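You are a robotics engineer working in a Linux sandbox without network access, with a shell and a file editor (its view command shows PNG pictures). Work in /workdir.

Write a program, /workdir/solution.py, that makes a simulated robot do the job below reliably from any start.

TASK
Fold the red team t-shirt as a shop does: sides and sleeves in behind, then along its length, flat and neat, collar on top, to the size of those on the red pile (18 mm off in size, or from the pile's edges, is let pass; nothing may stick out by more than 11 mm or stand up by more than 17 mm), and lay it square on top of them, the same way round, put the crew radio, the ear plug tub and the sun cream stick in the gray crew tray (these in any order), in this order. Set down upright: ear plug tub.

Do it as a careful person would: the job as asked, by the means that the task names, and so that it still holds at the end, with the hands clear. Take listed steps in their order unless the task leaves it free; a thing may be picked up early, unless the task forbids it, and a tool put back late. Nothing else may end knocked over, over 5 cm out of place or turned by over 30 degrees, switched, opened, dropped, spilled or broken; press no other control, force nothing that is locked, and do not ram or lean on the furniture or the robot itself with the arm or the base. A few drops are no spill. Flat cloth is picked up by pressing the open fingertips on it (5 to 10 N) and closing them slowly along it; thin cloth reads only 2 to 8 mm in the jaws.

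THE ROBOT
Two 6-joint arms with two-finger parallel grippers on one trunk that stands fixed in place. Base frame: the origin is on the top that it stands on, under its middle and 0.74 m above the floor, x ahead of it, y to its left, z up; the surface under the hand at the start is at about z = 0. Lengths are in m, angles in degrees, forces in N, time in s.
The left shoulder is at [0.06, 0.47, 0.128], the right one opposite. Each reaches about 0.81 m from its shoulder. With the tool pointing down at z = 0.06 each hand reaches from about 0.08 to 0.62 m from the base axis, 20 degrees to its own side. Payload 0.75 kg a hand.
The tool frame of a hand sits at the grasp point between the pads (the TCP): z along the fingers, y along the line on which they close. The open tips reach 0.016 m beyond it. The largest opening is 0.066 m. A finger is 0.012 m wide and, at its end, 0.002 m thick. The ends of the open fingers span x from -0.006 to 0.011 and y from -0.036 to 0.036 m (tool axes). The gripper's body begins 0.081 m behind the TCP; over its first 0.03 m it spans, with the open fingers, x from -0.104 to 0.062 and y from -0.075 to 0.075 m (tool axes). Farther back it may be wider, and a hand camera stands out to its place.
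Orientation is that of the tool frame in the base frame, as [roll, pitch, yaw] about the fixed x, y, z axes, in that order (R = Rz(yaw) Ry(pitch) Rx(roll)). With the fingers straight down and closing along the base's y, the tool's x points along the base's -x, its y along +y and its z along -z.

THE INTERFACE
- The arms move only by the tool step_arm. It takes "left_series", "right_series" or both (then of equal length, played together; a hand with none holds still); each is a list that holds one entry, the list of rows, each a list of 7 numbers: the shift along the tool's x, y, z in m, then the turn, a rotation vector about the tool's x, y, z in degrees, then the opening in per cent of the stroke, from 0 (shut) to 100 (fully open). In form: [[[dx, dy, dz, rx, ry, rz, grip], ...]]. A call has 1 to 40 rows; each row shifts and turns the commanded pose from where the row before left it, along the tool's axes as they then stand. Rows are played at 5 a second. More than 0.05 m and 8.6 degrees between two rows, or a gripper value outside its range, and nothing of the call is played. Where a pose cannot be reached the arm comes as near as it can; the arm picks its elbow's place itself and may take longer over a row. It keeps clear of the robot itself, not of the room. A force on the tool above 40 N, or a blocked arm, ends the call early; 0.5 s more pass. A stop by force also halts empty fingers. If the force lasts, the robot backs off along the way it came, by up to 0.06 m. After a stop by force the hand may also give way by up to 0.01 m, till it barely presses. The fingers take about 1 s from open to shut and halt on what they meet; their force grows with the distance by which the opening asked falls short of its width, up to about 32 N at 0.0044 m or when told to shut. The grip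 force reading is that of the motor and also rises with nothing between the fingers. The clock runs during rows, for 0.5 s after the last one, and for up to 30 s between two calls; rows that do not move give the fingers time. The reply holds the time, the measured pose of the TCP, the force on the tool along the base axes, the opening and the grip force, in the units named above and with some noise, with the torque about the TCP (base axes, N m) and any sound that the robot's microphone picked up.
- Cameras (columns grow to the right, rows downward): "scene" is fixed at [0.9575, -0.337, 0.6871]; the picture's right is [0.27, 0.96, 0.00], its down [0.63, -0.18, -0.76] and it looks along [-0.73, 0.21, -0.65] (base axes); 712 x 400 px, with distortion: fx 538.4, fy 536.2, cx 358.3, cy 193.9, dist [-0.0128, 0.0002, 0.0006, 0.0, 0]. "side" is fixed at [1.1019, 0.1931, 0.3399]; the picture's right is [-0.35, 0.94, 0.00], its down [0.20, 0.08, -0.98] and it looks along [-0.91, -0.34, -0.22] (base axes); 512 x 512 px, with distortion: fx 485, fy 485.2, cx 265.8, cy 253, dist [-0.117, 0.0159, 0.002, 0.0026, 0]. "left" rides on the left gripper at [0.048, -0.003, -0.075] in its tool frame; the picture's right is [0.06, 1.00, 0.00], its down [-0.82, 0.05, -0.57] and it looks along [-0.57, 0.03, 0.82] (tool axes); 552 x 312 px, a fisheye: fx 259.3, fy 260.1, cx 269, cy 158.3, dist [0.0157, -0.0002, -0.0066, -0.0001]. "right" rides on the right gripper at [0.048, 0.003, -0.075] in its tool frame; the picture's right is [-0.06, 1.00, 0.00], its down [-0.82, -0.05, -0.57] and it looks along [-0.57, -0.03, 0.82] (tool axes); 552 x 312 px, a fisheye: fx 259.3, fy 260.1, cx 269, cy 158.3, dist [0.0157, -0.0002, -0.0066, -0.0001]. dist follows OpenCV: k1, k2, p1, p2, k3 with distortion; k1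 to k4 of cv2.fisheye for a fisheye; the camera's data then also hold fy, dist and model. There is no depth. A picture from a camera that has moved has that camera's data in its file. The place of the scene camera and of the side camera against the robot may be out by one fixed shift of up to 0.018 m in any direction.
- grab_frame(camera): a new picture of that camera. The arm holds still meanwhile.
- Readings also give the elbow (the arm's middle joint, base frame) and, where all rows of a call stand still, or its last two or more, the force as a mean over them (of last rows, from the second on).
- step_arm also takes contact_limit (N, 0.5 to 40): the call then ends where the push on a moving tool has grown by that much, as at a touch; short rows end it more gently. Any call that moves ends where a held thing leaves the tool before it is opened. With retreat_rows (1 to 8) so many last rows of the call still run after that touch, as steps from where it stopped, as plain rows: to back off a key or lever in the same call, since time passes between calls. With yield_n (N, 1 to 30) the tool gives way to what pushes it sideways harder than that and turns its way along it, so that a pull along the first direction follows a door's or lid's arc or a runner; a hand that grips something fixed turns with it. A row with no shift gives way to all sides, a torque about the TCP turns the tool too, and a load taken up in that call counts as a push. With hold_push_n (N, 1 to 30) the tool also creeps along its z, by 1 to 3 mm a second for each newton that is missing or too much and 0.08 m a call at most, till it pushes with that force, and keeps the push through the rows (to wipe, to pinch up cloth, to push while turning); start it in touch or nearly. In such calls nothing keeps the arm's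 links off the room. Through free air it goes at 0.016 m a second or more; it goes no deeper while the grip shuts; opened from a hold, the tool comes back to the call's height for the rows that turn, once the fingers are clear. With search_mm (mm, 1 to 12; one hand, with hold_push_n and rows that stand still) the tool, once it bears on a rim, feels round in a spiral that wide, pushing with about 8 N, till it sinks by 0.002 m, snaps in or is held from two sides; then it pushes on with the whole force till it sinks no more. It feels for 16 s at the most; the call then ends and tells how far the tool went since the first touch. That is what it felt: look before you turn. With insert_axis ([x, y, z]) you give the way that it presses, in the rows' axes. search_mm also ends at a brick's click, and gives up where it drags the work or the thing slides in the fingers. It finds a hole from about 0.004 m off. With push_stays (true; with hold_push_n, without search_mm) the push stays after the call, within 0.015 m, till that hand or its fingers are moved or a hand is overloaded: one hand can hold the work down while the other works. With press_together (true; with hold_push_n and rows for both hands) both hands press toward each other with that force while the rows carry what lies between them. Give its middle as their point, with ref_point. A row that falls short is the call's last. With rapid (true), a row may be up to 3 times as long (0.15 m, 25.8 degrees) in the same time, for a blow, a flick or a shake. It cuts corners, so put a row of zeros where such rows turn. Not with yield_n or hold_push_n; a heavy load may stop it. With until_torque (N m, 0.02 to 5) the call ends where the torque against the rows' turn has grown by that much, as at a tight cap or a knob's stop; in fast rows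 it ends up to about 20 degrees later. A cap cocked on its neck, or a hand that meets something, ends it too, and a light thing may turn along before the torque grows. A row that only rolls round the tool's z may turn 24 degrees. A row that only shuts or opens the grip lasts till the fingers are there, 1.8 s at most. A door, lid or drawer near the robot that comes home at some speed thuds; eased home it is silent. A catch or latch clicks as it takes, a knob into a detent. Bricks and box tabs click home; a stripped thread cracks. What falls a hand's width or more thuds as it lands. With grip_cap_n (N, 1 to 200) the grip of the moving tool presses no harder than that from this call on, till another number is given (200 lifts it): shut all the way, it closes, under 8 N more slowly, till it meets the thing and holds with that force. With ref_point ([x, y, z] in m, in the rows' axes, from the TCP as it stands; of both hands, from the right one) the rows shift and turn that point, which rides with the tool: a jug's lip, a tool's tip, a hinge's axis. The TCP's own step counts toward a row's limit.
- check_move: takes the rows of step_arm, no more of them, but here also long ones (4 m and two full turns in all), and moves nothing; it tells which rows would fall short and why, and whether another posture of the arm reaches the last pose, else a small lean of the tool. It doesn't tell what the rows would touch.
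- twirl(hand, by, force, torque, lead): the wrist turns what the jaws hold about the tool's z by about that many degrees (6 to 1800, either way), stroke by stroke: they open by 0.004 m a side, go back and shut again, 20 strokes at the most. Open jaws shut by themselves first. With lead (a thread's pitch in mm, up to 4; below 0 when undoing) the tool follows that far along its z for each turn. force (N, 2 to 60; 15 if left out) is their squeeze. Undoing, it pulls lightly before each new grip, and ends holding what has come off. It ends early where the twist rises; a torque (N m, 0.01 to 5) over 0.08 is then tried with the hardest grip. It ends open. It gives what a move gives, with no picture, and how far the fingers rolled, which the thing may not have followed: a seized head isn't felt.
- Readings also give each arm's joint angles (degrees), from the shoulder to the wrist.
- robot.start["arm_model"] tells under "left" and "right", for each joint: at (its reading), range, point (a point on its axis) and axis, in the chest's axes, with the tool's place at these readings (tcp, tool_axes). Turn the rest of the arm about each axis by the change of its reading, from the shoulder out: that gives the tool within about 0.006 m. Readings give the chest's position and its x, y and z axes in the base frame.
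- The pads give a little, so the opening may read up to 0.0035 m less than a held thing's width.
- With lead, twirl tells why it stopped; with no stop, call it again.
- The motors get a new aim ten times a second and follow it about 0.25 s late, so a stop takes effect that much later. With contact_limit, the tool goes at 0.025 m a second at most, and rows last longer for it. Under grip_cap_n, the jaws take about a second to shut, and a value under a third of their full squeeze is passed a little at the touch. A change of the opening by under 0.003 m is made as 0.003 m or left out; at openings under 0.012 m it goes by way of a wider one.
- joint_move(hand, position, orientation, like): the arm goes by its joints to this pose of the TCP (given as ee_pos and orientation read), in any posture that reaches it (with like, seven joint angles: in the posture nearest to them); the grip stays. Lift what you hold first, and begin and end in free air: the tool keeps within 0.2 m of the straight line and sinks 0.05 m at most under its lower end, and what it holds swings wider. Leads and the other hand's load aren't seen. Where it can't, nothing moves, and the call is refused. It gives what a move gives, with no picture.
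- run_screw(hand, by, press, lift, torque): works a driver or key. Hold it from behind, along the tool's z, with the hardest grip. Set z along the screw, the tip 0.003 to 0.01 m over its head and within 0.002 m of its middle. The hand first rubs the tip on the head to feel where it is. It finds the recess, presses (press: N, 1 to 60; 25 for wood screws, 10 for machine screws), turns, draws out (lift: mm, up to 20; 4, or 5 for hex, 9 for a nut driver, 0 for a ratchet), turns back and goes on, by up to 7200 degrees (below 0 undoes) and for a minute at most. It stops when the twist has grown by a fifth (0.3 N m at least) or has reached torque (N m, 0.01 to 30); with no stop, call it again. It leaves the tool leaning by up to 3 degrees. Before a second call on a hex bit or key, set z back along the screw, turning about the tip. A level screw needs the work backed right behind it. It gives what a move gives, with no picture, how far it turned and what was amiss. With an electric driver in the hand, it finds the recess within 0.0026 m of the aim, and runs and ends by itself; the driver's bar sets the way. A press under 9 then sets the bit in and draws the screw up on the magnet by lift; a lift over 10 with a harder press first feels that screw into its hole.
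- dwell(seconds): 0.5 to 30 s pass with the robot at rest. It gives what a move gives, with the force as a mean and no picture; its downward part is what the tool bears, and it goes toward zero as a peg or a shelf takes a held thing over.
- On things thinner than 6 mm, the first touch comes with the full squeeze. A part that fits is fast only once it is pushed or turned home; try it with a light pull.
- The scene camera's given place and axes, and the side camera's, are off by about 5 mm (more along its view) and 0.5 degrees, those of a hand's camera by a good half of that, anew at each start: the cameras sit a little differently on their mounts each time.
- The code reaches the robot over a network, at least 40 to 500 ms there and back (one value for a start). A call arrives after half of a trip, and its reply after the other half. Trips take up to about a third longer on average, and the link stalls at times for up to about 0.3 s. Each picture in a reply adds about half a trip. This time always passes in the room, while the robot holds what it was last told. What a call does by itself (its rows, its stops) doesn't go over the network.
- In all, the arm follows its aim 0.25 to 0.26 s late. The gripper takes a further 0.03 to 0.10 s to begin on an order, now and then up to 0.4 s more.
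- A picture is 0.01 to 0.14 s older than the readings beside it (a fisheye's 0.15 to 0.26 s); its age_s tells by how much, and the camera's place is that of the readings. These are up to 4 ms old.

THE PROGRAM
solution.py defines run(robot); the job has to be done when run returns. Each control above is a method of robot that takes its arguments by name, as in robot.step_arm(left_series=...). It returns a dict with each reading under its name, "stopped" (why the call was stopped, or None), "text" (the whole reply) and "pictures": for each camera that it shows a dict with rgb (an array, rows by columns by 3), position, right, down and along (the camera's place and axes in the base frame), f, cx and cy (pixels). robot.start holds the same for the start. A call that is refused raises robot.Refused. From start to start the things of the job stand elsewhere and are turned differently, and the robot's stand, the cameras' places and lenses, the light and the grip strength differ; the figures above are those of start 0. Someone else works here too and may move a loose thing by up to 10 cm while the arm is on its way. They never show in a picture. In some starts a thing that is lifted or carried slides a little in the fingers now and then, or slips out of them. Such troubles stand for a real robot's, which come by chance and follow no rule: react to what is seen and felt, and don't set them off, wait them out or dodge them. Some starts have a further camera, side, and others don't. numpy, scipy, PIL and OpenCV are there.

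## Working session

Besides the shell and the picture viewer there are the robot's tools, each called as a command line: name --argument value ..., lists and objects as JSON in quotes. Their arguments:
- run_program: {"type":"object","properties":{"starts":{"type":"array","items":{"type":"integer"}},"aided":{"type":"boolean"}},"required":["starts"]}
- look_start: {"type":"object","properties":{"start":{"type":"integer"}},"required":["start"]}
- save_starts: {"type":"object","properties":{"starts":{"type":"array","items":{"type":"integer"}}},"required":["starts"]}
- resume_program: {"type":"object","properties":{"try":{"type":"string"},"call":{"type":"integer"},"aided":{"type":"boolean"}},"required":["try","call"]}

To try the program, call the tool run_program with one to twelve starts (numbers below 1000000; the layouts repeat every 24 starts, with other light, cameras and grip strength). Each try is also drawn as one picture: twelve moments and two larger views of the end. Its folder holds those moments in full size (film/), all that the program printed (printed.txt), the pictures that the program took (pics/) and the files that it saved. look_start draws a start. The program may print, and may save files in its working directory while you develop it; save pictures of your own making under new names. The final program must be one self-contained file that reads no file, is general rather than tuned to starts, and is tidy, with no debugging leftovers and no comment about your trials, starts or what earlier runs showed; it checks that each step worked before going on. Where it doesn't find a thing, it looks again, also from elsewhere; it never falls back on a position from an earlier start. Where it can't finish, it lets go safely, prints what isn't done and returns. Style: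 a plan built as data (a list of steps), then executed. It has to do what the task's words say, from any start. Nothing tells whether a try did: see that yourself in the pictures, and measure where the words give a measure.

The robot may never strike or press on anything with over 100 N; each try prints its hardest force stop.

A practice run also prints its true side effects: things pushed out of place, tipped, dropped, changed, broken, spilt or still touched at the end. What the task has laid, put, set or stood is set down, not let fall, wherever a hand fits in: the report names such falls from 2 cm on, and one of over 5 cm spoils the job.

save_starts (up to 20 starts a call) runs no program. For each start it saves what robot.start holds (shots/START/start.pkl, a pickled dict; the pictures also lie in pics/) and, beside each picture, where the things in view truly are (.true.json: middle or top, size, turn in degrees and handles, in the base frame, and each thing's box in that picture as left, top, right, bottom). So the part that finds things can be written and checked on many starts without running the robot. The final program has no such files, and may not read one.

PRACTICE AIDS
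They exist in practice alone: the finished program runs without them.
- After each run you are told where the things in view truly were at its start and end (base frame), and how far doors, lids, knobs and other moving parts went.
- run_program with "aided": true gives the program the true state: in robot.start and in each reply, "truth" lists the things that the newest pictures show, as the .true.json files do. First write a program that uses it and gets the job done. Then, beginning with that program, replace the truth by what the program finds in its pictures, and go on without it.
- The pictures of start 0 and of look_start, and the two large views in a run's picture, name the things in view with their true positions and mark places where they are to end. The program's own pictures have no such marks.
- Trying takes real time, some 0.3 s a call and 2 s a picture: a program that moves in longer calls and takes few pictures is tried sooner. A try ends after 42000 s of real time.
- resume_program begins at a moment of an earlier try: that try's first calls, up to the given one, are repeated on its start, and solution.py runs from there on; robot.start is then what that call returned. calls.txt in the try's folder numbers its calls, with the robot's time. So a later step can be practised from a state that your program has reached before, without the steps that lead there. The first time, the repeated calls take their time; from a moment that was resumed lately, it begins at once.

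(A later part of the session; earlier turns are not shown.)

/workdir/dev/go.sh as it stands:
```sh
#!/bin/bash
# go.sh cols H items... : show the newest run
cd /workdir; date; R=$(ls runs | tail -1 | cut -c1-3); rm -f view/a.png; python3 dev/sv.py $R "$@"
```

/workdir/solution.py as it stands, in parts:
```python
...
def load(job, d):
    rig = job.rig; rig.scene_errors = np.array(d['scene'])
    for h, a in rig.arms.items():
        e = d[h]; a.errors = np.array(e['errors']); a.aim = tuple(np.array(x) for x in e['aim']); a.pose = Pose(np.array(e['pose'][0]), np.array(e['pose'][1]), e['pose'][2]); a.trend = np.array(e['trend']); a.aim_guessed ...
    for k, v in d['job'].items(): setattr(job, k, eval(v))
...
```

```bash
cd /workdir; cat src/70_tray.py src/80_plan.py src/90_run.py; cat dev/runner.py; cat dev/b.sh; cat dev/x_lay.py; cat dev/sl.py
```

```text
# ---------------------------------------------------------------- the things for the tray

# A way in which a thing can rest: the corners of its coloured body and of its white cap, if it has one.
# What is not round from above has its length along u. grip_z is that of the fingertips over its foot.
Shape = namedtuple("Shape", "solids round grip_z")
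# The slot is its place in the tray, whose u points away from the robot.
Thing = namedtuple("Thing", "name colour width force slot shapes")
Place = namedtuple("Place", "frame shape")


def rounded_box(half_length, half_width, corner):
    return np.array([(u * (half_length - corner * a), v * (half_width - corner * b))
                     for u, v in ((1, 1), (1, -1), (-1, -1), (-1, 1)) for a, b in ((1, 0), (0, 1))[::u * v]])


def solid(corners, low, high):
    return np.array([(*corner[:2], z) for corner in corners for z in (low, high)])


def capped_cylinder(radius, cap_radius, cap_z, height, grip_z):
    """Its shapes, upright and lying."""
    circle = np.array([heading(angle) for angle in range(0, 360, 15)])
    solids = [solid(radius * circle, 0, cap_z), solid(cap_radius * circle, cap_z, height)]
    return [Shape(solids, True, grip_z), Shape([s[:, ::-1] + [-height / 2, 0, cap_radius] for s in solids], False, 0.005)]


STICK = Thing("sun cream stick", ORANGE, 0.035, 12, (-0.045, -0.048), capped_cylinder(0.017, 0.018, 0.054, 0.07, 0.022))
TUB = Thing("ear plug tub", BLUE, 0.041, 12, (0.042, -0.044), capped_cylinder(0.0197, 0.021, 0.029, 0.045, 0.012))
RADIO = Thing("crew radio", YELLOW, 0.052, 25, (0, 0.032), [Shape([solid(rounded_box(0.045, 0.026, 0.006), 0.002, 0.027)], False, 0.005)])
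THINGS = (STICK, TUB, RADIO)
TRAY_OUTLINE = prism(rounded_box(0.089, 0.089, 0.008), 0.026, 0.03)
TRAY_HEIGHT, TRAY_FLOOR, TRAY_INSIDE = 0.03, 0.004, 0.087
TRAY_LOOKS = [(0.26, -0.35, 0.28, 0, -10), (0.40, -0.30, 0.26, 0, 0), (0.30, -0.15, 0.28, 0, -10),
              (0.32, -0.50, 0.28, 0, -10), (0.44, -0.48, 0.24, 80, 0), (0.16, -0.30, 0.26, 0, -10)]


def solids_at(place):
    return [np.c_[place.frame.to_table(points[:, :2]), points[:, 2]] for points in place.shape.solids]


def top_of(place):
    return max(points[:, 2].max() for points in place.shape.solids)


def silhouette(view, place):
    """How much of each pixel a thing's coloured body would cover."""
    canvas = np.zeros(2 * np.array(view.rgb.shape[:2]), np.uint8)
    for points, shade in sorted(zip(solids_at(place), (255, 0)), key=lambda s: -np.linalg.norm(s[0].mean(0) - view.place()[0])):
        cv2.fillConvexPoly(canvas, cv2.convexHull(np.round(32 * view.pixels(points) + 8).astype(np.int32)), shade, shift=4)
    return cv2.resize(canvas, view.rgb.shape[1::-1], interpolation=cv2.INTER_AREA) / np.float32(255)


def fit_silhouette(view, patch, shape, yaw):
    """The place at which the shape covers a patch of the picture best, and how well, 1 at best."""
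    open_to_view = patch | (view.hsv[..., 2] > 0.2)

    def middle(image):
        return view.on_level(view.rays(ndimage.center_of_mass(image)[::-1]), shape.solids[0][:, 2].mean())[0]

    spot = target = middle(patch)
    for _ in range(3):
        drawn = silhouette(view, Place(Frame(*spot, yaw), shape))
        if drawn.any():
            spot = spot + 0.8 * (target - middle(drawn))

    def place(x):
        return Place(Frame(*(spot + x[:2] / 200), yaw + (0 if shape.round else 15 * x[2])), shape)

    def misfit(x):
        drawn = silhouette(view, place(x))
        return -drawn[patch].sum() / (patch.sum() + drawn[open_to_view].sum() - drawn[patch].sum())

    best = optimize.minimize(misfit, np.zeros(3), method="Nelder-Mead",
                             options={"initial_simplex": np.eye(4, 3), "xatol": 0.05, "fatol": 0.003})
    return place(best.x), -best.fun


def spot_thing(view, thing):
    """Where and how the thing rests in this view, or None."""
    labels, count = ndimage.label(view.mask(thing.colour))
    patches = []
    for patch in (labels == label for label in range(1, count + 1)):
        points = view.on_level(view.rays(np.argwhere(patch)[:, ::-1]), 0.02)
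        if len(points) > 50 and np.ptp(points, axis=0).max() < 0.15 and np.linalg.norm(points.mean(0) - [0.3, -0.3]) < 0.45:
            patches.append(patch)
    fits = []
    for shape in thing.shapes:
        yaws = [0] if shape.round else range(0, 180 * len(shape.solids), 60)
        fits += [fit_silhouette(view, patch, shape, yaw) for patch in patches for yaw in yaws]
        if any(match > 0.8 for _, match in fits):
            break
    return max((fit for fit in fits if fit[1] > 0.6), key=lambda fit: fit[1], default=[None])[0]


def spot_tray(view, before):
    """The tray's frame in this view, or None. A part of it is enough if that is where it was before."""
    rough, score = match_outline([view], GRAY, TRAY_OUTLINE, range(-45, 45, 5))
    fit = fit_place([view], GRAY, TRAY_OUTLINE, rough)
    if before and fit.seen > 0.35 and off_by(fit.values, before, 0.005, 0.005, 3) < 1:
        return before
    return fit.values if score > 0.3 and fit.seen > 0.52 else None


def survey(job, sought):
    """Look from one place after another till the tray and the sought thing have been seen."""
    before, job.tray, job.places[sought.name] = job.tray, None, None
    for x, y, z, yaw, lean in TRAY_LOOKS:
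        view, = look_from(job.rig, {"right": Pose(np.array([x, y, z]), tool_axes(yaw, lean), STROKE)})
        job.tray = job.tray or spot_tray(view, before)
        for thing in THINGS:
            job.places[thing.name] = spot_thing(view, thing) or job.places.get(thing.name)
        if job.tray and job.places[sought.name]:
            return job.places[sought.name]
    raise Failed(f"the {sought.name if job.tray else 'tray'} is not to be seen")


def in_tray(job, place):
    return np.abs(job.tray.to_own(np.vstack(solids_at(place)))).max() < TRAY_INSIDE


def obstacles(job, thing):
    """Points round the tray and round each of the other things, with their heights."""
    others = [job.places[other.name] for other in THINGS if other is not thing and job.places.get(other.name)]
    return [(points_along(placed(TRAY_OUTLINE, job.tray)[:, :2]), TRAY_HEIGHT)] + [
        (points_along(cv2.convexHull(np.vstack(solids_at(place))[:, :2].astype(np.float32))[:, 0], 30), top_of(place) + TRAY_FLOOR)
        for place in others]


def gap(points, others):
    return np.linalg.norm(points[:, None, :2] - others[:, :2], axis=-1).min()


def hand_yaw(job, thing, place):
    """The yaw at which the open fingers have most room round the thing, and the hand reaches it well."""
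    arm, frame = job.rig.arms["right"], place.frame
    if not place.shape.round:
        return (frame.yaw + 70) % 180 - 70

    def merit(yaw):
        fingers = Frame(frame.x, frame.y, yaw).to_table([(0, 0.036), (0, -0.036), (0, 0.052), (0, -0.052)])
        room = min(0.022, *(gap(fingers, points) for points, _ in obstacles(job, thing)))
        return room - arm.lean_to_reach(frame.at(0, 0, 0.04), yaw) / 3000 - abs(yaw - 15) / 3e4
    return max(range(-60, 91, 10), key=merit)


def holds(rig, thing):
    return -0.007 < rig.width("right") - thing.width < 0.005


def take(job, thing):
    """Grip the thing, once a last look from close by has it where it was.

    Gives the hand's pose as it would be with the thing on the bare table, or None.
    """
    rig, arm, place = job.rig, job.rig.arms["right"], job.places[thing.name]
    for _ in range(4):
        yaw = hand_yaw(job, thing, place)
        lean = arm.lean_to_reach(place.frame.at(0, 0, 0.04), yaw)
        above = Pose(place.frame.at(0, 0, max(top_of(place) + 0.03, 0.09)) - 0.035 * heading(yaw), tool_axes(yaw, lean), STROKE)
        rig.move({"right": [above._replace(tip=above.tip + 0.03 * UP)]}, speed=TRAVEL)
        expected, place = place, spot_thing(*look_from(rig, {"right": above}), thing)
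        if not place:
            return None
        job.places[thing.name] = place
        if np.linalg.norm(place.frame.at(0, 0) - expected.frame.at(0, 0)) < 0.015 and place.shape is expected.shape:
            break
    yaw = yaw if place.shape.round else hand_yaw(job, thing, place)
    floor = TRAY_FLOOR if in_tray(job, place) else 0
    axes = tool_axes(yaw, lean)
    grip = Pose(place.frame.at(0, 0, floor + place.shape.grip_z) + (0.002 + 0.012 * np.tan(np.radians(lean))) * heading(yaw), axes, STROKE)
    rig.move({"right": [grip._replace(tip=grip.tip + (top_of(place) + 0.015 - place.shape.grip_z) * UP), grip]}, speed=0.07, rest=1)
    rig.run({"right": [grip._replace(opening=0)] * 3}, grip_cap_n=thing.force)
    return grip._replace(tip=grip.tip - floor * UP, opening=0) if holds(rig, thing) else None


def set_down(job, thing, grip):
    """Carry the thing just high enough to its slot, and set it on the tray's floor."""
    rig, place = job.rig, job.places[thing.name]
    slot = job.tray.shifted(*thing.slot)
    rotation = turn(UP * (hand_yaw(job, thing, place._replace(frame=slot)) - np.degrees(np.arctan2(-grip.axes[0, 1], grip.axes[1, 1]))))
    goal = Pose(slot.at(0, 0, TRAY_FLOOR) + rotation @ (grip.tip - place.frame.at(0, 0)), rotation @ grip.axes, 0)
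    way = np.linspace(place.frame.at(0, 0), slot.at(0, 0), 20)
    lift = 0.016 + max([TRAY_HEIGHT] + [height for points, height in obstacles(job, thing) if gap(way, points) < thing.width / 2 + 0.014])
    rig.move({"right": [grip._replace(tip=grip.tip + lift * UP)]}, speed=0.08)
    rig.move({"right": [goal._replace(tip=goal.tip + (lift - TRAY_FLOOR) * UP)]}, speed=0.12, rest=1)
    if holds(rig, thing):
        rig.move({"right": [goal._replace(tip=goal.tip - 0.002 * UP)]}, speed=0.05, rest=2)


def raise_hand(rig, hand):
    """Open the fingers just enough and go straight up."""
    arm = rig.arms[hand]
    rig.move({hand: [Pose(None, None, max(arm.pose.opening, min(rig.width(hand) + 0.018, STROKE)))]}, rest=2)
    rig.move({hand: [Pose(np.array([*arm.pose.tip[:2], max(arm.pose.tip[2], 0.12)]))]}, speed=0.12)


def put_in_tray(job, thing):
    rig = job.rig
    for _ in range(6):
        if in_tray(job, survey(job, thing)):
            return
        try:
            grip = take(job, thing)
            if grip:
                set_down(job, thing, grip)
            raise_hand(rig, "right")
        except Failed as trouble:
            print(f"{thing.name}: {trouble}; trying again")
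            raise_hand(rig, "right")
            rig.jump("right", rig.arms["right"].rest_pose)
    raise Failed(f"the {thing.name} does not stay in the fingers or in the tray")


def check_tray(job):
    for thing in THINGS:
        put_in_tray(job, thing)


# ---------------------------------------------------------------- the plan

@dataclass
class Job:
    """The robot and what has been seen of the things."""
    rig: Rig
    shirt: Shirt = None
    pile: Frame = None
    pile_home: Frame = None
    push_lift: float = 0.0          # of the fingertips, after they have caught on the table
    tray: Frame = None
    places: dict = field(default_factory=dict)


Step = namedtuple("Step", "name what action arguments needs")

PLAN = [
    Step("shirt", "find the open shirt", find_open_shirt, (), None),
    Step("pile", "find the pile", note_pile, (), "shirt"),
    Step("right", "fold the right side and sleeve in behind", fold_side, (-1,), "pile"),
    Step("left", "fold the left side and sleeve in behind", fold_side, (1,), "right"),
    Step("length", "fold the shirt along its length", fold_length, (), "left"),
    Step("fetch", "bring the pile within reach of both hands", fetch_pile, (), "length"),
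    Step("lay", "lay the shirt square on the pile", lay_on_pile, (), "fetch"),
    Step("return", "push the pile back to its place", return_pile, (), "length"),
    Step("stick", "put the sun cream stick in the tray", put_in_tray, (STICK,), "shirt"),
    Step("tub", "stand the ear plug tub in the tray", put_in_tray, (TUB,), "shirt"),
    Step("radio", "put the crew radio in the tray", put_in_tray, (RADIO,), "shirt"),
    Step("tray", "see that all three are in the tray", check_tray, (), "shirt"),
]


def let_go(rig):
    """Lower what the hands hold, open them and bring them clear."""
    for hand, arm in rig.arms.items():
        try:
            if arm.pose.opening == 0 and rig.width(hand) >= CLOTH_IN_JAWS:
                rig.play(rig.route({hand: [Pose(arm.pose.tip * [1, 1, 0] + 0.01 * UP)]}, speed=0.05), contact_limit=12)
            raise_hand(rig, hand)
            rig.jump(hand, arm.rest_pose)
        except (Failed, rig.robot.Refused) as trouble:
            print(f"The {hand} hand could not be brought clear: {trouble}")


def perform(job, step, tries=3):
    try:
        step.action(job, *step.arguments)
    except Moved:
        if tries == 1:
            raise
        perform(job, step, tries - 1)


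def run(robot):
    job, done = Job(Rig(robot)), {None}
    for step in PLAN:
        if step.needs not in done:
            print(f"Not done: {step.what}")
            continue
        try:
            perform(job, step)
            done.add(step.name)
        except (Failed, robot.Refused) as trouble:
            print(f"Not done: {step.what} ({trouble})")
            let_go(job.rig)

# ======================= dev runner =======================
import pickle, json, time, sys
from numpy import array
np.set_printoptions(linewidth=200, suppress=True, precision=4)
T0 = time.time(); VIEWS = []; CK = None; ONLY = None; STOP = None; SNAP = True; VERBOSE = True; SIDES = ('length', 'lay')
LOG = open('log.txt', 'w')
def P(*a):
    print(*a, file=LOG, flush=True)
    if str(a[0]).startswith(('Not done', '== end', '   STOP', '   REFUSED')): print(*a, flush=True)
def mm(x): return np.round(np.asarray(x, float) * 1e3).astype(int).tolist()
def fr(f): return f'({f.x*1e3:.0f},{f.y*1e3:.0f},{f.yaw:.1f})' if f else 'None'
def sh(s): return f'{fr(s.frame)} len {s.length*1e3:.0f} skew {s.skew*1e3:.0f} ' + ' '.join(f'{k}:{mm(v)}' for k, v in s.edges.items())
class Counted:
    def __init__(s, robot, n=0): s._r = robot; s.n = n; s.start = robot.start; s.Refused = robot.Refused; s.truth = robot.start.get('truth')
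    def __getattr__(s, name):
        f = getattr(s._r, name)
        def g(*a, **k):
            s.n += 1
            try: r = f(*a, **k)
            except s._r.Refused as e: P('   REFUSED', name, e); raise
            if r.get('truth'): s.truth = r['truth']
            if r.get('stopped') or 'out of reach' in r['text']: P('   STOP', s.n, name, r.get('stopped'), '|', r['text'][:300].replace('\n', ' '))
            if r.get('sound') or r.get('heard'): P('   SOUND', s.n, r.get('sound') or r.get('heard'))
            return r
        return g
def say(rig, tag, hands=HANDS):
    L = rig.reply
    P(f"   {tag} #{rig.robot.n} t={L['time_s']:.1f} " + ' | '.join(f"{h[0]} {mm(rig.where(h).tip)} e{mm(rig.where(h).tip-rig.arms[h].pose.tip)} F{np.round(L[h+'_ft_force']).astype(int).tolist()} w{L[h+'_width']*1e3:.1f}" for h in hands))
def _wrap():
    g = globals()
    pp0 = g['push_pile']
    def pp(job, face, push, longest):
        P(f'   PUSH way {face.way} len {min(longest, push.length)*1e3:.0f}/{push.length*1e3:.0f} bend {push.first:.1f} {push.last:.1f} slant {push.slant:.1f} from {fr(job.pile)}'); pp0(job, face, push, longest); P('      -> pile', fr(job.pile))
    g['push_pile'] = pp
    look0, play0, fs0, fp0, st0, mo0 = Rig.look, Rig.play, g['fit_shirt'], g['fit_place'], g['spot_thing'], g['match_outline']
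    def look(rig, camera):
        v = look0(rig, camera); p, A = v.place(); c = dict(v.picture); c['position'] = p; c['right'], c['down'], c['along'] = A.T; c['name'] = camera; c['truth'] = rig.robot.truth; c['call'] = rig.robot.n
        VIEWS.append(c); return v
    def play(rig, rows, **o):
        r = play0(rig, rows, **o)
        if VERBOSE and min(p[-1].tip[2] for p in rows.values()) < 0.075 or any(rig.arms[h].pose.opening == 0 for h in rows): say(rig, sys._getframe(3).f_code.co_name[:10] if sys._getframe(2).f_code.co_name == 'move' else sys._getframe(1).f_code.co_name[:10], list(rows))
        return r
    def fs(views, guess):
        f = fs0(views, guess); P(f'   shirt guess {sh(guess)}\n   shirt fit   {sh(f.values)} misfit {f.misfit:.1f} seen {f.seen:.2f} [view {len(VIEWS)-1}]'); return f
    def fp(views, colour, outline, guess):
        f = fp0(views, colour, outline, guess); P(f"   {'pile' if colour is RED else 'tray'} guess {fr(guess)} fit {fr(f.values)} misfit {f.misfit:.1f} seen {f.seen:.2f} [view {len(VIEWS)-1}]"); return f
    def st(view, thing):
        r = st0(view, thing); P(f"   spot {thing.name} {fr(r.frame) + ('' if r.shape is thing.shapes[0] else ' LYING') if r else None} [view {len(VIEWS)-1}]"); return r
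    def mo(*a, **k):
        r = mo0(*a, **k); P(f'   match {fr(r[0])} {r[1]:.2f}'); return r
    Rig.look, Rig.play, g['fit_shirt'], g['fit_place'], g['spot_thing'], g['match_outline'] = look, play, fs, fp, st, mo
def snap(rig, cams=('scene', 'side')):
    for c in cams:
        if c in rig.robot.start['pictures'] or c == 'scene':
            try: rig.look(c)
            except rig.robot.Refused: pass
def save(job, name, done):
    rig = job.rig
    with np.printoptions(precision=17, suppress=False):
        d = dict(call=rig.robot.n, done=sorted(x for x in done if x), scene=rig.scene_errors.tolist(), job={k: repr(getattr(job, k)) for k in ('shirt', 'pile', 'pile_home')})
    for h, a in rig.arms.items():
        d[h] = dict(errors=a.errors.tolist(), aim=[x.tolist() for x in a.aim], pose=[a.pose.tip.tolist(), a.pose.axes.tolist(), float(a.pose.opening)], trend=a.trend.tolist())
    json.dump(d, open(f'ck_{name}.json', 'w'))
def load(job, d):
    rig = job.rig; rig.scene_errors = np.array(d['scene'])
    for h, a in rig.arms.items():
        e = d[h]; a.errors = np.array(e['errors']); a.aim = tuple(np.array(x) for x in e['aim']); a.pose = Pose(np.array(e['pose'][0]), np.array(e['pose'][1]), e['pose'][2]); a.trend = np.array(e['trend']); a.aim_guessed = False
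    for k, v in d['job'].items(): setattr(job, k, eval(v))
def truths(rig):
    for t in rig.robot.truth or []:
        if t['name'] == 'red team t-shirt': P('   TRUE shirt corners', [mm(p) for p in t['corners']], 'own', [mm(p) for p in t['own_corners']], 'neck', mm(t['neck']), 'top', t['top_z'])
        elif any(k in t['name'] for k in ('folded', 'pile', 'tray', 'radio', 'tub', 'stick')) and 'centre' in t: P('   TRUE', t['name'], mm(t['centre']), t.get('yaw'), t.get('tilt', ''))
def run(robot):
    _wrap()
    job, done = Job(Rig(Counted(robot, CK['call'] if CK else 0))), {None}
    if CK: load(job, CK); done |= set(CK['done'])
    for step in PLAN:
        if step.name in done or (ONLY and step.name not in ONLY): continue
        if step.needs not in done and not ONLY: P('Not done:', step.what); continue
        P(f"== {step.name} t={job.rig.reply['time_s']:.0f} real={time.time()-T0:.0f} call={job.rig.robot.n}"); VIEWS.clear(); ok = True
        try:
            perform(job, step); done.add(step.name)
        except (Failed, robot.Refused) as trouble:
            P(f'Not done: {step.what} ({trouble})'); ok = False; snap(job.rig); let_go(job.rig)
        finally:
            if step.name in SIDES and job.shirt: sides(job)
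            if SNAP and step.name not in ('shirt', 'pile', 'stick', 'tub', 'radio'): snap(job.rig); truths(job.rig)
            pickle.dump(VIEWS, open(step.name + '.pkl', 'wb')); save(job, step.name, done)
        if step.name == 'shirt' and ok: P('   open shirt', sh(job.shirt))
        if step.name == STOP or (not ok and STOP): break
    P(f"== end t={job.rig.reply['time_s']:.0f} real={time.time()-T0:.0f} call={job.rig.robot.n}")
def sides(job, near=True):
    """low views of the shirt from both sides and from the collar end"""
    rig, s = job.rig, job.shirt; f = s.frame; z = s.level + 0.035
    mid = min(s.length, 0.3) / 2
    try:
        look_from(rig, {h: Pose(f.at(mid, a.side * 0.22, z + 0.12), tool_axes(f.yaw - 90 * a.side, 0), STROKE) for h, a in rig.arms.items()})
        look_from(rig, {h: Pose(f.at(mid, a.side * 0.19, z + 0.03), tool_axes(f.yaw - 90 * a.side, 25), STROKE) for h, a in rig.arms.items()})
        rig.move({h: [Pose(f.at(mid, a.side * 0.22, z + 0.14))] for h, a in rig.arms.items()}, speed=TRAVEL)
        rig.park()
        if s.level:
            look_from(rig, {'left': Pose(f.at(-0.10, 0, z + 0.1), tool_axes(f.yaw, 0), STROKE)})
            look_from(rig, {'left': Pose(f.at(-0.09, 0, z + 0.03), tool_axes(f.yaw, 22), STROKE)})
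            rig.move({'left': [Pose(f.at(-0.09, 0, z + 0.15))]}, speed=TRAVEL); rig.park(['left'])
    except Failed as e: P('   sides failed', e)
#!/bin/bash
# b.sh 'settings' [checkpoint.json] [extra.py]
cd /workdir
cat src/[0-9]*.py dev/runner.py > solution.py
if [ -n "$2" ]; then echo "CK = json.loads(r'''$(cat $2)''')" >> solution.py; python3 -c "import json;print('resume at call',json.load(open('$2'))['call'])"; fi
echo "$1" >> solution.py
if [ -n "$3" ]; then cat $3 >> solution.py; fi
python3 -m py_compile solution.py; date
def lay_stages(job):
    rig, pile = job.rig, job.pile
    shirt = job.shirt
    g = across(rig, shirt, shirt.frame, shirt.length - 0.014, CLOTH_Z + 0.004)
    pinch(job, g, 0.04)
    VIEWS.clear()
    for part in STROKE_X:
        carry(rig, [across(rig, shirt, pile, along / 1e3, z / 1e3, 0.002) for along, z in part], speed=0.245, turn_speed=42)
        P('  at', part[-1]); snap(rig); truths(rig)
    leave_fold(rig, heading(pile.yaw))
PLAN[6] = PLAN[6]._replace(action=lay_stages)
import re,glob,json,sys,numpy as np
def parse(d):
    step=None; o={}
    for l in open(d+'/log.txt'):
        if l.startswith('== '): step=l.split()[1]; o[step]={}
        if not step: continue
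        s=o[step]
        m=re.match(r'   TRUE shirt corners (.*) own (.*) neck (.*) top (.*)',l)
        if m: s['C'],s['O'],s['N'],s['top']=[np.array(json.loads(x),float) for x in m.groups()]
        m=re.match(r'   TRUE folded.*(\[.*\]) (\S+)',l)
        if m: c=json.loads(m[1]); s['up' if c[2]>20 else 'lo']=(np.array(c[:2],float),float(m[2])-90)
        m=re.match(r'   work_cloth.* l (\[.*?\]) .* w(\S+) \| r (\[.*?\]) .* w(\S+)',l)
        if m: s.setdefault('H',[]).append((np.array(json.loads(m[1]),float),np.array(json.loads(m[3]),float),float(m[2]),float(m[4])))
        m=re.match(r'      -> pile \((.*)\)',l)
        if m: v=[float(x) for x in m[1].split(',')]; s['fit']=(np.array(v[:2]),v[2])
    return o
def own(fr,p):
    a=np.radians(fr[1]); return (np.asarray(p)[...,:2]-fr[0])@np.array([[np.cos(a),-np.sin(a)],[np.sin(a),np.cos(a)]])
I=lambda x: np.round(x).astype(int).tolist()
if __name__=='__main__':
  for a in sys.argv[1:]:
    for d in sorted(glob.glob(f'runs/{a}*')):
        o=parse(d)
        try: f,l=o['fetch'],o['lay']; l['N']; l['H']
        except KeyError: print(d,'-'); continue
        e=o['return'] if 'up' in o.get('return',{}) else l
        up0=f['up']; H=l['H']; h1=(H[-1][0]+H[-1][1])/2; h0=(H[-2][0]+H[-2][1])/2
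        n0=own(up0,l['N']); out=f"{d[5:].replace('_start','/')} fit-true {I(own(up0,f['fit'][0]))} gap {I(-122-own(up0,f['C'])[:,0].max())} hand0-neck {I(h0[0]-f['N'][0])} hem0 {I(own(up0,f['O'][:2])[:,0]-own(up0,f['N'])[0])} | hand {I(own(up0,h1)[0])} neck {I(n0)} hem {I(own(up0,l['O'][:2])[:,0])} z{I(l['O'][:2,2])} w{H[-1][2]}/{H[-1][3]}"
        if 'up' in e:
            n1=own(e['up'],e['N']); C=own(e['up'],e['C']); far=np.sort(C[:,0])[2:]
            out+=f" | slide {I(n0[0]-n1[0])}"+(f" shear {I(own(e['lo'],e['up'][0]))}" if 'lo' in e else '')+f" neck {I(n1)} far {I(far)} v {I([C[:,1].min(),C[:,1].max()])} top {e['top']}"
        print(out.replace(', ',','))
```

```bash
cd /workdir; python3 dev/sl.py 069 068 065 064 2>&1 | cut -c1-330; cat dev/xl.sh; cat dev/tl.py; cat dev/ev.py | head -40
```

```text
069/145 fit-true [3,-4] gap 19 hand0-neck 210 hem0 [171,161] | hand 98 neck [-111,-18] hem [-118,-112] z[41,49] w5.6/6.6 | slide 13 shear [14,6] neck [-124,-19] far [101,109] v [-99,109] top 0.069
069/147 fit-true [5,-2] gap 16 hand0-neck 217 hem0 [180,169] | hand 101 neck [-115,-19] hem [-115,-110] z[49,51] w5.0/5.8 | slide -1 shear [1,2] neck [-115,-19] far [116,116] v [-117,107] top 0.07
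069/148 fit-true [-2,1] gap 16 hand0-neck 210 hem0 [195,182] | hand 95 neck [-110,1] hem [-124,-102] z[33,48] w6.8/4.1 | slide 19 shear [8,-5] neck [-129,-8] far [96,97] v [-106,110] top 0.07
069/151 fit-true [5,1] gap 31 hand0-neck 213 hem0 [169,172] | hand 100 neck [-108,-5] hem [-112,-107] z[52,51] w5.1/4.8 | slide 2 shear [4,1] neck [-110,-6] far [112,117] v [-101,112] top 0.07
069/155 fit-true [6,-6] gap 15 hand0-neck 214 hem0 [186,179] | hand 104 neck [-103,-17] hem [-106,-109] z[50,51] w4.3/6.5 | slide 1 shear [5,6] neck [-105,-14] far [120,122] v [-102,107] top 0.072
069/156 fit-true [-2,-1] gap 19 hand0-neck 214 hem0 [185,181] | hand 94 neck [-114,-8] hem [-116,-106] z[45,50] w7.0/5.8 | slide 13 shear [9,-2] neck [-127,-11] far [98,103] v [-98,111] top 0.075
069/160 fit-true [1,-5] gap 25 hand0-neck 210 hem0 [177,160] | hand 97 neck [-110,-14] hem [-116,-115] z[30,38] w6.2/6.7 | slide 18 shear [11,-3] neck [-128,-18] far [88,99] v [-107,101] top 0.068
069/161 fit-true [4,4] gap 20 hand0-neck 214 hem0 [179,155] | hand 100 neck [-99,-1] hem [-112,-100] z[52,54] w5.7/5.7 | slide 1 shear [4,3] neck [-100,-1] far [113,121] v [-110,108] top 0.077
069/164 fit-true [3,0] gap 18 hand0-neck 214 hem0 [173,167] | hand 98 neck [-109,-20] hem [-110,-110] z[50,50] w6.8/6.8 | slide 8 shear [8,0] neck [-116,-16] far [106,113] v [-108,103] top 0.076
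069/165 fit-true [3,-6] gap 6 hand0-neck 213 hem0 [183,159] | hand 100 neck [-111,0] hem [-109,-97] z[48,50] w5.6/7.1 | slide 0 shear [5,8] neck [-111,0] far [114,120] v [-116,97] top 0.073
069/166 fit-true [0,5] gap 43 hand0-neck 210 hem0 [179,181] | hand 96 neck [-103,-9] hem [-115,-107] z[52,51] w6.4/4.8 | slide -1 shear [4,5] neck [-102,-10] far [115,124] v [-102,122] top 0.074
069/167 fit-true [-2,-4] gap 31 hand0-neck 210 hem0 [187,182] | hand 94 neck [-106,16] hem [-115,-107] z[26,29] w5.1/5.1 | slide 28 shear [9,9] neck [-134,17] far [87,91] v [-96,134] top 0.069
068/148 fit-true [-3,2] gap 35 hand0-neck 208 hem0 [181,178] | hand 90 neck [-125,-1] hem [-125,-122] z[51,55] w3.8/4.4 | slide 1 shear [8,1] neck [-126,-3] far [104,107] v [-112,115] top 0.07
068/150 fit-true [-1,-2] gap 27 hand0-neck 214 hem0 [170,164] | hand 90 neck [-119,-11] hem [-118,-117] z[43,51] w6.1/6.7 | slide 11 shear [11,0] neck [-130,-11] far [97,103] v [-104,108] top 0.07
runs/068_start151 -
068/160 fit-true [-1,-4] gap 30 hand0-neck 214 hem0 [181,164] | hand 91 neck [-118,-8] hem [-127,-99] z[48,52] w6.2/5.2
068/162 fit-true [-1,0] gap 27 hand0-neck 208 hem0 [182,178] | hand 91 neck [-111,-4] hem [-112,-116] z[52,52] w5.9/5.5 | slide 1 shear [6,-4] neck [-112,-4] far [111,116] v [-116,95] top 0.072
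068/164 fit-true [1,-1] gap 36 hand0-neck 208 hem0 [167,162] | hand 91 neck [-111,-1] hem [-124,-134] z[45,45] w3.2/6.0 | slide 1 shear [5,8] neck [-112,-2] far [97,109] v [-118,96] top 0.073
065/150 fit-true [-1,5] gap 38 hand0-neck 208 hem0 [181,175] | hand 90 neck [-117,7] hem [-115,-120] z[51,53] w5.8/7.8 | slide 2 shear [-60,109] neck [-119,21] far [105,105] v [-88,109] top 0.086
065/153 fit-true [7,-2] gap 37 hand0-neck 214 hem0 [166,159] | hand 97 neck [-118,1] hem [-121,-121] z[50,51] w4.2/5.5 | slide 1 shear [2,-4] neck [-119,-4] far [110,111] v [-108,109] top 0.07
065/158 fit-true [2,2] gap 35 hand0-neck 212 hem0 [167,170] | hand 94 neck [-114,-3] hem [-119,-117] z[50,51] w6.3/6.8 | slide 0 shear [3,2] neck [-114,-5] far [106,112] v [-110,118] top 0.067
runs/064_start146 -
cd /workdir; D=runs/$(ls runs | tail -1); grep  "TRUE \(shirt\|folded\)\|  at\|STOP\|==\|work_cl" $D/log.txt | cut -c1-190; CR=0.12 B=0.33,0.66,-0.13,0.17 dev/go.sh 4 300 lay:0,1,-2,-1
# tl.py run... : ortho of the package after length, on the pile after lay (left, right hand) and after return, in the TRUE upper slab's frame
import sys; sys.path.insert(0,'/workdir/dev')
import re,glob,json,pickle,cv2,numpy as np
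from cam import project
def top(c,x,y,yaw,z,S=0.16,n=320,box=True,txt=''):
    u=np.linspace(S,-S,n); U,V=np.meshgrid(u,u,indexing='ij'); a=np.radians(yaw)
    P=np.dstack([x+U*np.cos(a)-V*np.sin(a),y+U*np.sin(a)+V*np.cos(a),np.full((n,n),z)])
    px=project(c,P).astype(np.float32); im=cv2.remap(c['rgb'],px[...,0],px[...,1],cv2.INTER_CUBIC)[:,:,::-1].copy()
    im=np.clip(255*(im/255.)**0.75,0,255).astype(np.uint8); k=n/(2*S)
    if box: cv2.polylines(im,[np.round(np.array([(-.1075,-.122),(.1075,-.122),(.1075,.122),(-.1075,.122)])*k+n/2).astype(np.int32)],True,(0,255,255),1)
    cv2.putText(im,txt,(2,12),0,0.45,(255,0,0),1); return im
def info(d):
    step=None; o={}
    for l in open(d+'/log.txt'):
        if l.startswith('== '): step=l.split()[1]
        m=re.match(r'   TRUE folded.*(\[.*\]) (\S+)',l)
        if m and json.loads(m[1])[2]>20: o[step]=(*(np.array(json.loads(m[1])[:2])/1e3),float(m[2])-90)
        m=re.match(r'   shirt fit   \((.*?)\)',l)
        if m: o['fit'+step]=[float(x) for x in m[1].split(',')]
    return o
if __name__=='__main__':
  cols=[]
  for a in sys.argv[1:]:
    for d in sorted(glob.glob(f'/workdir/runs/{a}*')):
        o=info(d); col=[]; nm=d.split('/')[-1].replace('_start','/'); Z=np.zeros((320,320,3),np.uint8)
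        ld=lambda s: pickle.load(open(f'{d}/{s}.pkl','rb'))
        try:
            v=[c for c in ld('lay') if c['name'] in ('left','right')]
        except Exception: continue
        f=o.get('fitlength') 
        if f: col.append(top(v[0],f[0]/1e3+.122*np.cos(np.radians(f[2])),f[1]/1e3+.122*np.sin(np.radians(f[2])),f[2],0.015,txt=nm+' before'))
        else: col.append(Z)
        p=o.get('lay') or o.get('fetch') or info(glob.glob(f'/workdir/runs/{__import__("os").environ.get("SRC","068")}_start'+d.split('start')[1])[0])['fetch']
        col.append(top(v[4],*p,0.055,txt=nm+' lay L') if len(v)>4 else Z)
        try: col.append(top([c for c in ld('return') if c['name']=='left'][-1],*o['return'],0.055,txt='return'))
        except Exception: col.append(top(v[5],*p,0.055,txt='lay R') if len(v)>5 else Z)
        cols.append(np.vstack(col))
  cv2.imwrite('/workdir/view/a.png',np.hstack(cols))
import sys, re, glob, json, numpy as np
def ev(d):
    L = open(d + '/log.txt').read().split('\n'); step = None; out = {}; order = []; shirt = None; piles = []; first = None
    for l in L:
        m = re.match(r'== (\w+) t=(\d+) real=(\d+) call=(\d+)', l)
        if m: step = m[1]; order.append(step); out[step] = dict(call=m[4], real=int(m[3]), w=[], n=0, fit=None, x=[]); continue
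        if not step: continue
        o = out[step]
        if l.startswith('   work_cloth'): o['w'].append('/'.join(re.findall(r' w([\d.]+)', l)))
        if l.startswith('   push_pile'): o['n'] += .5
        if l.startswith(('   shirt fit', '   open shirt')): o['fit'] = re.sub(r'\s*\[view.*', '', l[13:].strip())
        if l.startswith('   pile guess'): o['fit'] = re.sub(r'\s*\[view.*', '', l[l.index('fit'):]); first = first or o['fit']
        if l.startswith(('   STOP', 'Not done', '   REFUSED', '   SOUND', '   sides')): o['x'].append(l.strip()[:110])
        if 'LYING' in l: o['x'].append(l.strip())
        if l.startswith('   TRUE shirt'):
            m = re.match(r'   TRUE shirt corners (.*) own (.*) neck (.*) top (.*)', l); shirt = [json.loads(x) for x in m.groups()]; o['shirt'] = shirt
        if l.startswith('   TRUE folded'):
            m = re.match(r'.*(\[.*\]) (\S+)', l); o.setdefault('piles', []).append((json.loads(m[1]), float(m[2])))
    print('#####', d.split('/')[-1], 'real', out[order[-1]]['real'], 'home', first)
    for s in order:
        o = out[s]
        if s in ('stick', 'tub', 'radio', 'tray', 'end', 'pile') and not o['x']: continue
        w = [k for i, k in enumerate(o['w']) if i == 0 or k != o['w'][i - 1]]
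        print(f" {s}@{o['call']}", o['fit'] or '', 'w', ' '.join(w), f"pushes {o['n']:.0f}" if o['n'] else '', f"top {o['shirt'][3]}" if 'shirt' in o else '')
        for x in o['x']: print('     !', x)
        if s in ('fetch', 'return') and 'piles' in o: print('     true piles', o['piles'])
    for s in ('return', 'lay'):
        o = out.get(s, {})
        P = o.get('piles') or (s == 'lay' and out.get('fetch', {}).get('piles'))
        if 'shirt' in o and P:
            c, yaw = max(P, key=lambda p: p[0][2]); a = np.radians(yaw - 90); R = np.array([[np.cos(a), -np.sin(a)], [np.sin(a), np.cos(a)]])
            f = lambda p: np.round((np.array(p)[..., :2] - c[:2]) @ R).astype(int).tolist()
            print(f'   on pile ({s}): corners', f(o['shirt'][0]), 'own', f(o['shirt'][1]), 'z', [p[2] for p in o['shirt'][1]], 'neck', f(o['shirt'][2])); break
for a in sys.argv[1:] or [sorted(glob.glob('/workdir/runs/*'))[-1].split('/')[-1][:3]]:
    for d in sorted(glob.glob(f'/workdir/runs/{a}*')): ev(d)
```

```bash
cd /workdir; python3 - <<'E'
import pickle,glob
for d in ['runs/069_start167','runs/069_start160','runs/069_start151']:
    V=pickle.load(open(d+'/lay.pkl','rb'))
    for c in V:
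        print(d[-3:],c['name'],c['call'],[(t['name'][:22],[round(x*1e3) for x in t.get('centre',[])]) for t in c['truth'] or [] if 'fold' in t['name'] or 'shirt' in t['name']])
E
grep -n "LAYING_STROKE =" -A3 runs/068_start148/solution.py 2>/dev/null; ls runs/068_start148
```

```text
167 left 135 [('red team t-shirt', [243, 48, 15]), ('folded team t-shirt', [492, 38, 31]), ('folded team t-shirt', [493, 42, 10])]
167 right 136 [('red team t-shirt', [243, 48, 15]), ('folded team t-shirt', [492, 38, 31]), ('folded team t-shirt', [493, 42, 10])]
167 left 138 [('red team t-shirt', [243, 48, 15]), ('folded team t-shirt', [492, 38, 31]), ('folded team t-shirt', [493, 42, 10])]
167 right 139 [('red team t-shirt', [243, 48, 15]), ('folded team t-shirt', [492, 38, 31]), ('folded team t-shirt', [493, 42, 10])]
167 scene 140 [('red team t-shirt', [243, 48, 15]), ('folded team t-shirt', [492, 38, 31]), ('folded team t-shirt', [493, 42, 10])]
167 left 147 [('red team t-shirt', [498, 44, 51]), ('folded team t-shirt', [520, 33, 31]), ('folded team t-shirt', [493, 42, 10])]
167 right 150 [('red team t-shirt', [498, 44, 51]), ('folded team t-shirt', [520, 33, 31]), ('folded team t-shirt', [493, 42, 10])]
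167 scene 152 [('red team t-shirt', [498, 44, 51])]
167 side 153 [('red team t-shirt', [498, 44, 51])]
160 left 129 [('red team t-shirt', [242, 47, 14]), ('folded team t-shirt', [483, 41, 31]), ('folded team t-shirt', [482, 44, 10])]
160 right 130 [('red team t-shirt', [242, 47, 14]), ('folded team t-shirt', [483, 41, 31]), ('folded team t-shirt', [482, 44, 10])]
160 left 132 [('red team t-shirt', [242, 47, 14]), ('folded team t-shirt', [483, 41, 31]), ('folded team t-shirt', [482, 44, 10])]
160 right 133 [('red team t-shirt', [242, 47, 14]), ('folded team t-shirt', [483, 41, 31]), ('folded team t-shirt', [482, 44, 10])]
160 scene 134 [('red team t-shirt', [242, 47, 14]), ('folded team t-shirt', [483, 41, 31]), ('folded team t-shirt', [482, 44, 10])]
160 left 141 [('red team t-shirt', [487, 38, 50]), ('folded team t-shirt', [502, 41, 31]), ('folded team t-shirt', [482, 44, 10])]
160 right 144 [('red team t-shirt', [487, 38, 50]), ('folded team t-shirt', [502, 41, 31]), ('folded team t-shirt', [482, 44, 10])]
160 scene 146 [('red team t-shirt', [487, 38, 50])]
160 side 147 [('red team t-shirt', [487, 38, 50])]
151 left 135 [('red team t-shirt', [232, 37, 16]), ('folded team t-shirt', [483, 37, 31]), ('folded team t-shirt', [482, 37, 10])]
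151 right 136 [('red team t-shirt', [232, 37, 16]), ('folded team t-shirt', [483, 37, 31]), ('folded team t-shirt', [482, 37, 10])]
151 left 138 [('red team t-shirt', [232, 37, 16]), ('folded team t-shirt', [483, 37, 31]), ('folded team t-shirt', [482, 37, 10])]
151 right 139 [('red team t-shirt', [232, 37, 16]), ('folded team t-shirt', [483, 37, 31]), ('folded team t-shirt', [482, 37, 10])]
151 scene 140 [('red team t-shirt', [232, 37, 16]), ('folded team t-shirt', [483, 37, 31]), ('folded team t-shirt', [482, 37, 10])]
151 left 147 [('red team t-shirt', [491, 37, 52]), ('folded team t-shirt', [485, 39, 31]), ('folded team t-shirt', [482, 37, 10])]
151 right 150 [('red team t-shirt', [491, 37, 52]), ('folded team t-shirt', [485, 39, 31]), ('folded team t-shirt', [482, 37, 10])]
151 scene 152 [('red team t-shirt', [491, 37, 52])]
151 side 153 [('red team t-shirt', [491, 37, 52])]
998:LAYING_STROKE = [(-0.152, 0.035), (-0.146, 0.058), (-0.136, 0.083), (-0.124, 0.108), (-0.108, 0.13), (-0.092, 0.15),
999-                 (-0.076, 0.172), (-0.062, 0.21), (-0.052, 0.246), (-0.024, 0.233), (-0.002, 0.205), (0.021, 0.182),
1000-                 (0.041, 0.157), (0.06, 0.131), (0.073, 0.109), (0.083, 0.089), (0.089, 0.074), (0.094, 0.06)]
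1001-
calls.txt
ck_fetch.json
ck_lay.json
ck_left.json
ck_length.json
ck_pile.json
ck_radio.json
ck_return.json
ck_right.json
ck_shirt.json
ck_stick.json
ck_tray.json
ck_tub.json
fetch.pkl
film
film.png
lay.pkl
left.pkl
length.pkl
log.txt
pics
pile.pkl
printed.txt
radio.pkl
return.pkl
right.pkl
shirt.pkl
solution.py
stick.pkl
tray.pkl
tub.pkl
```

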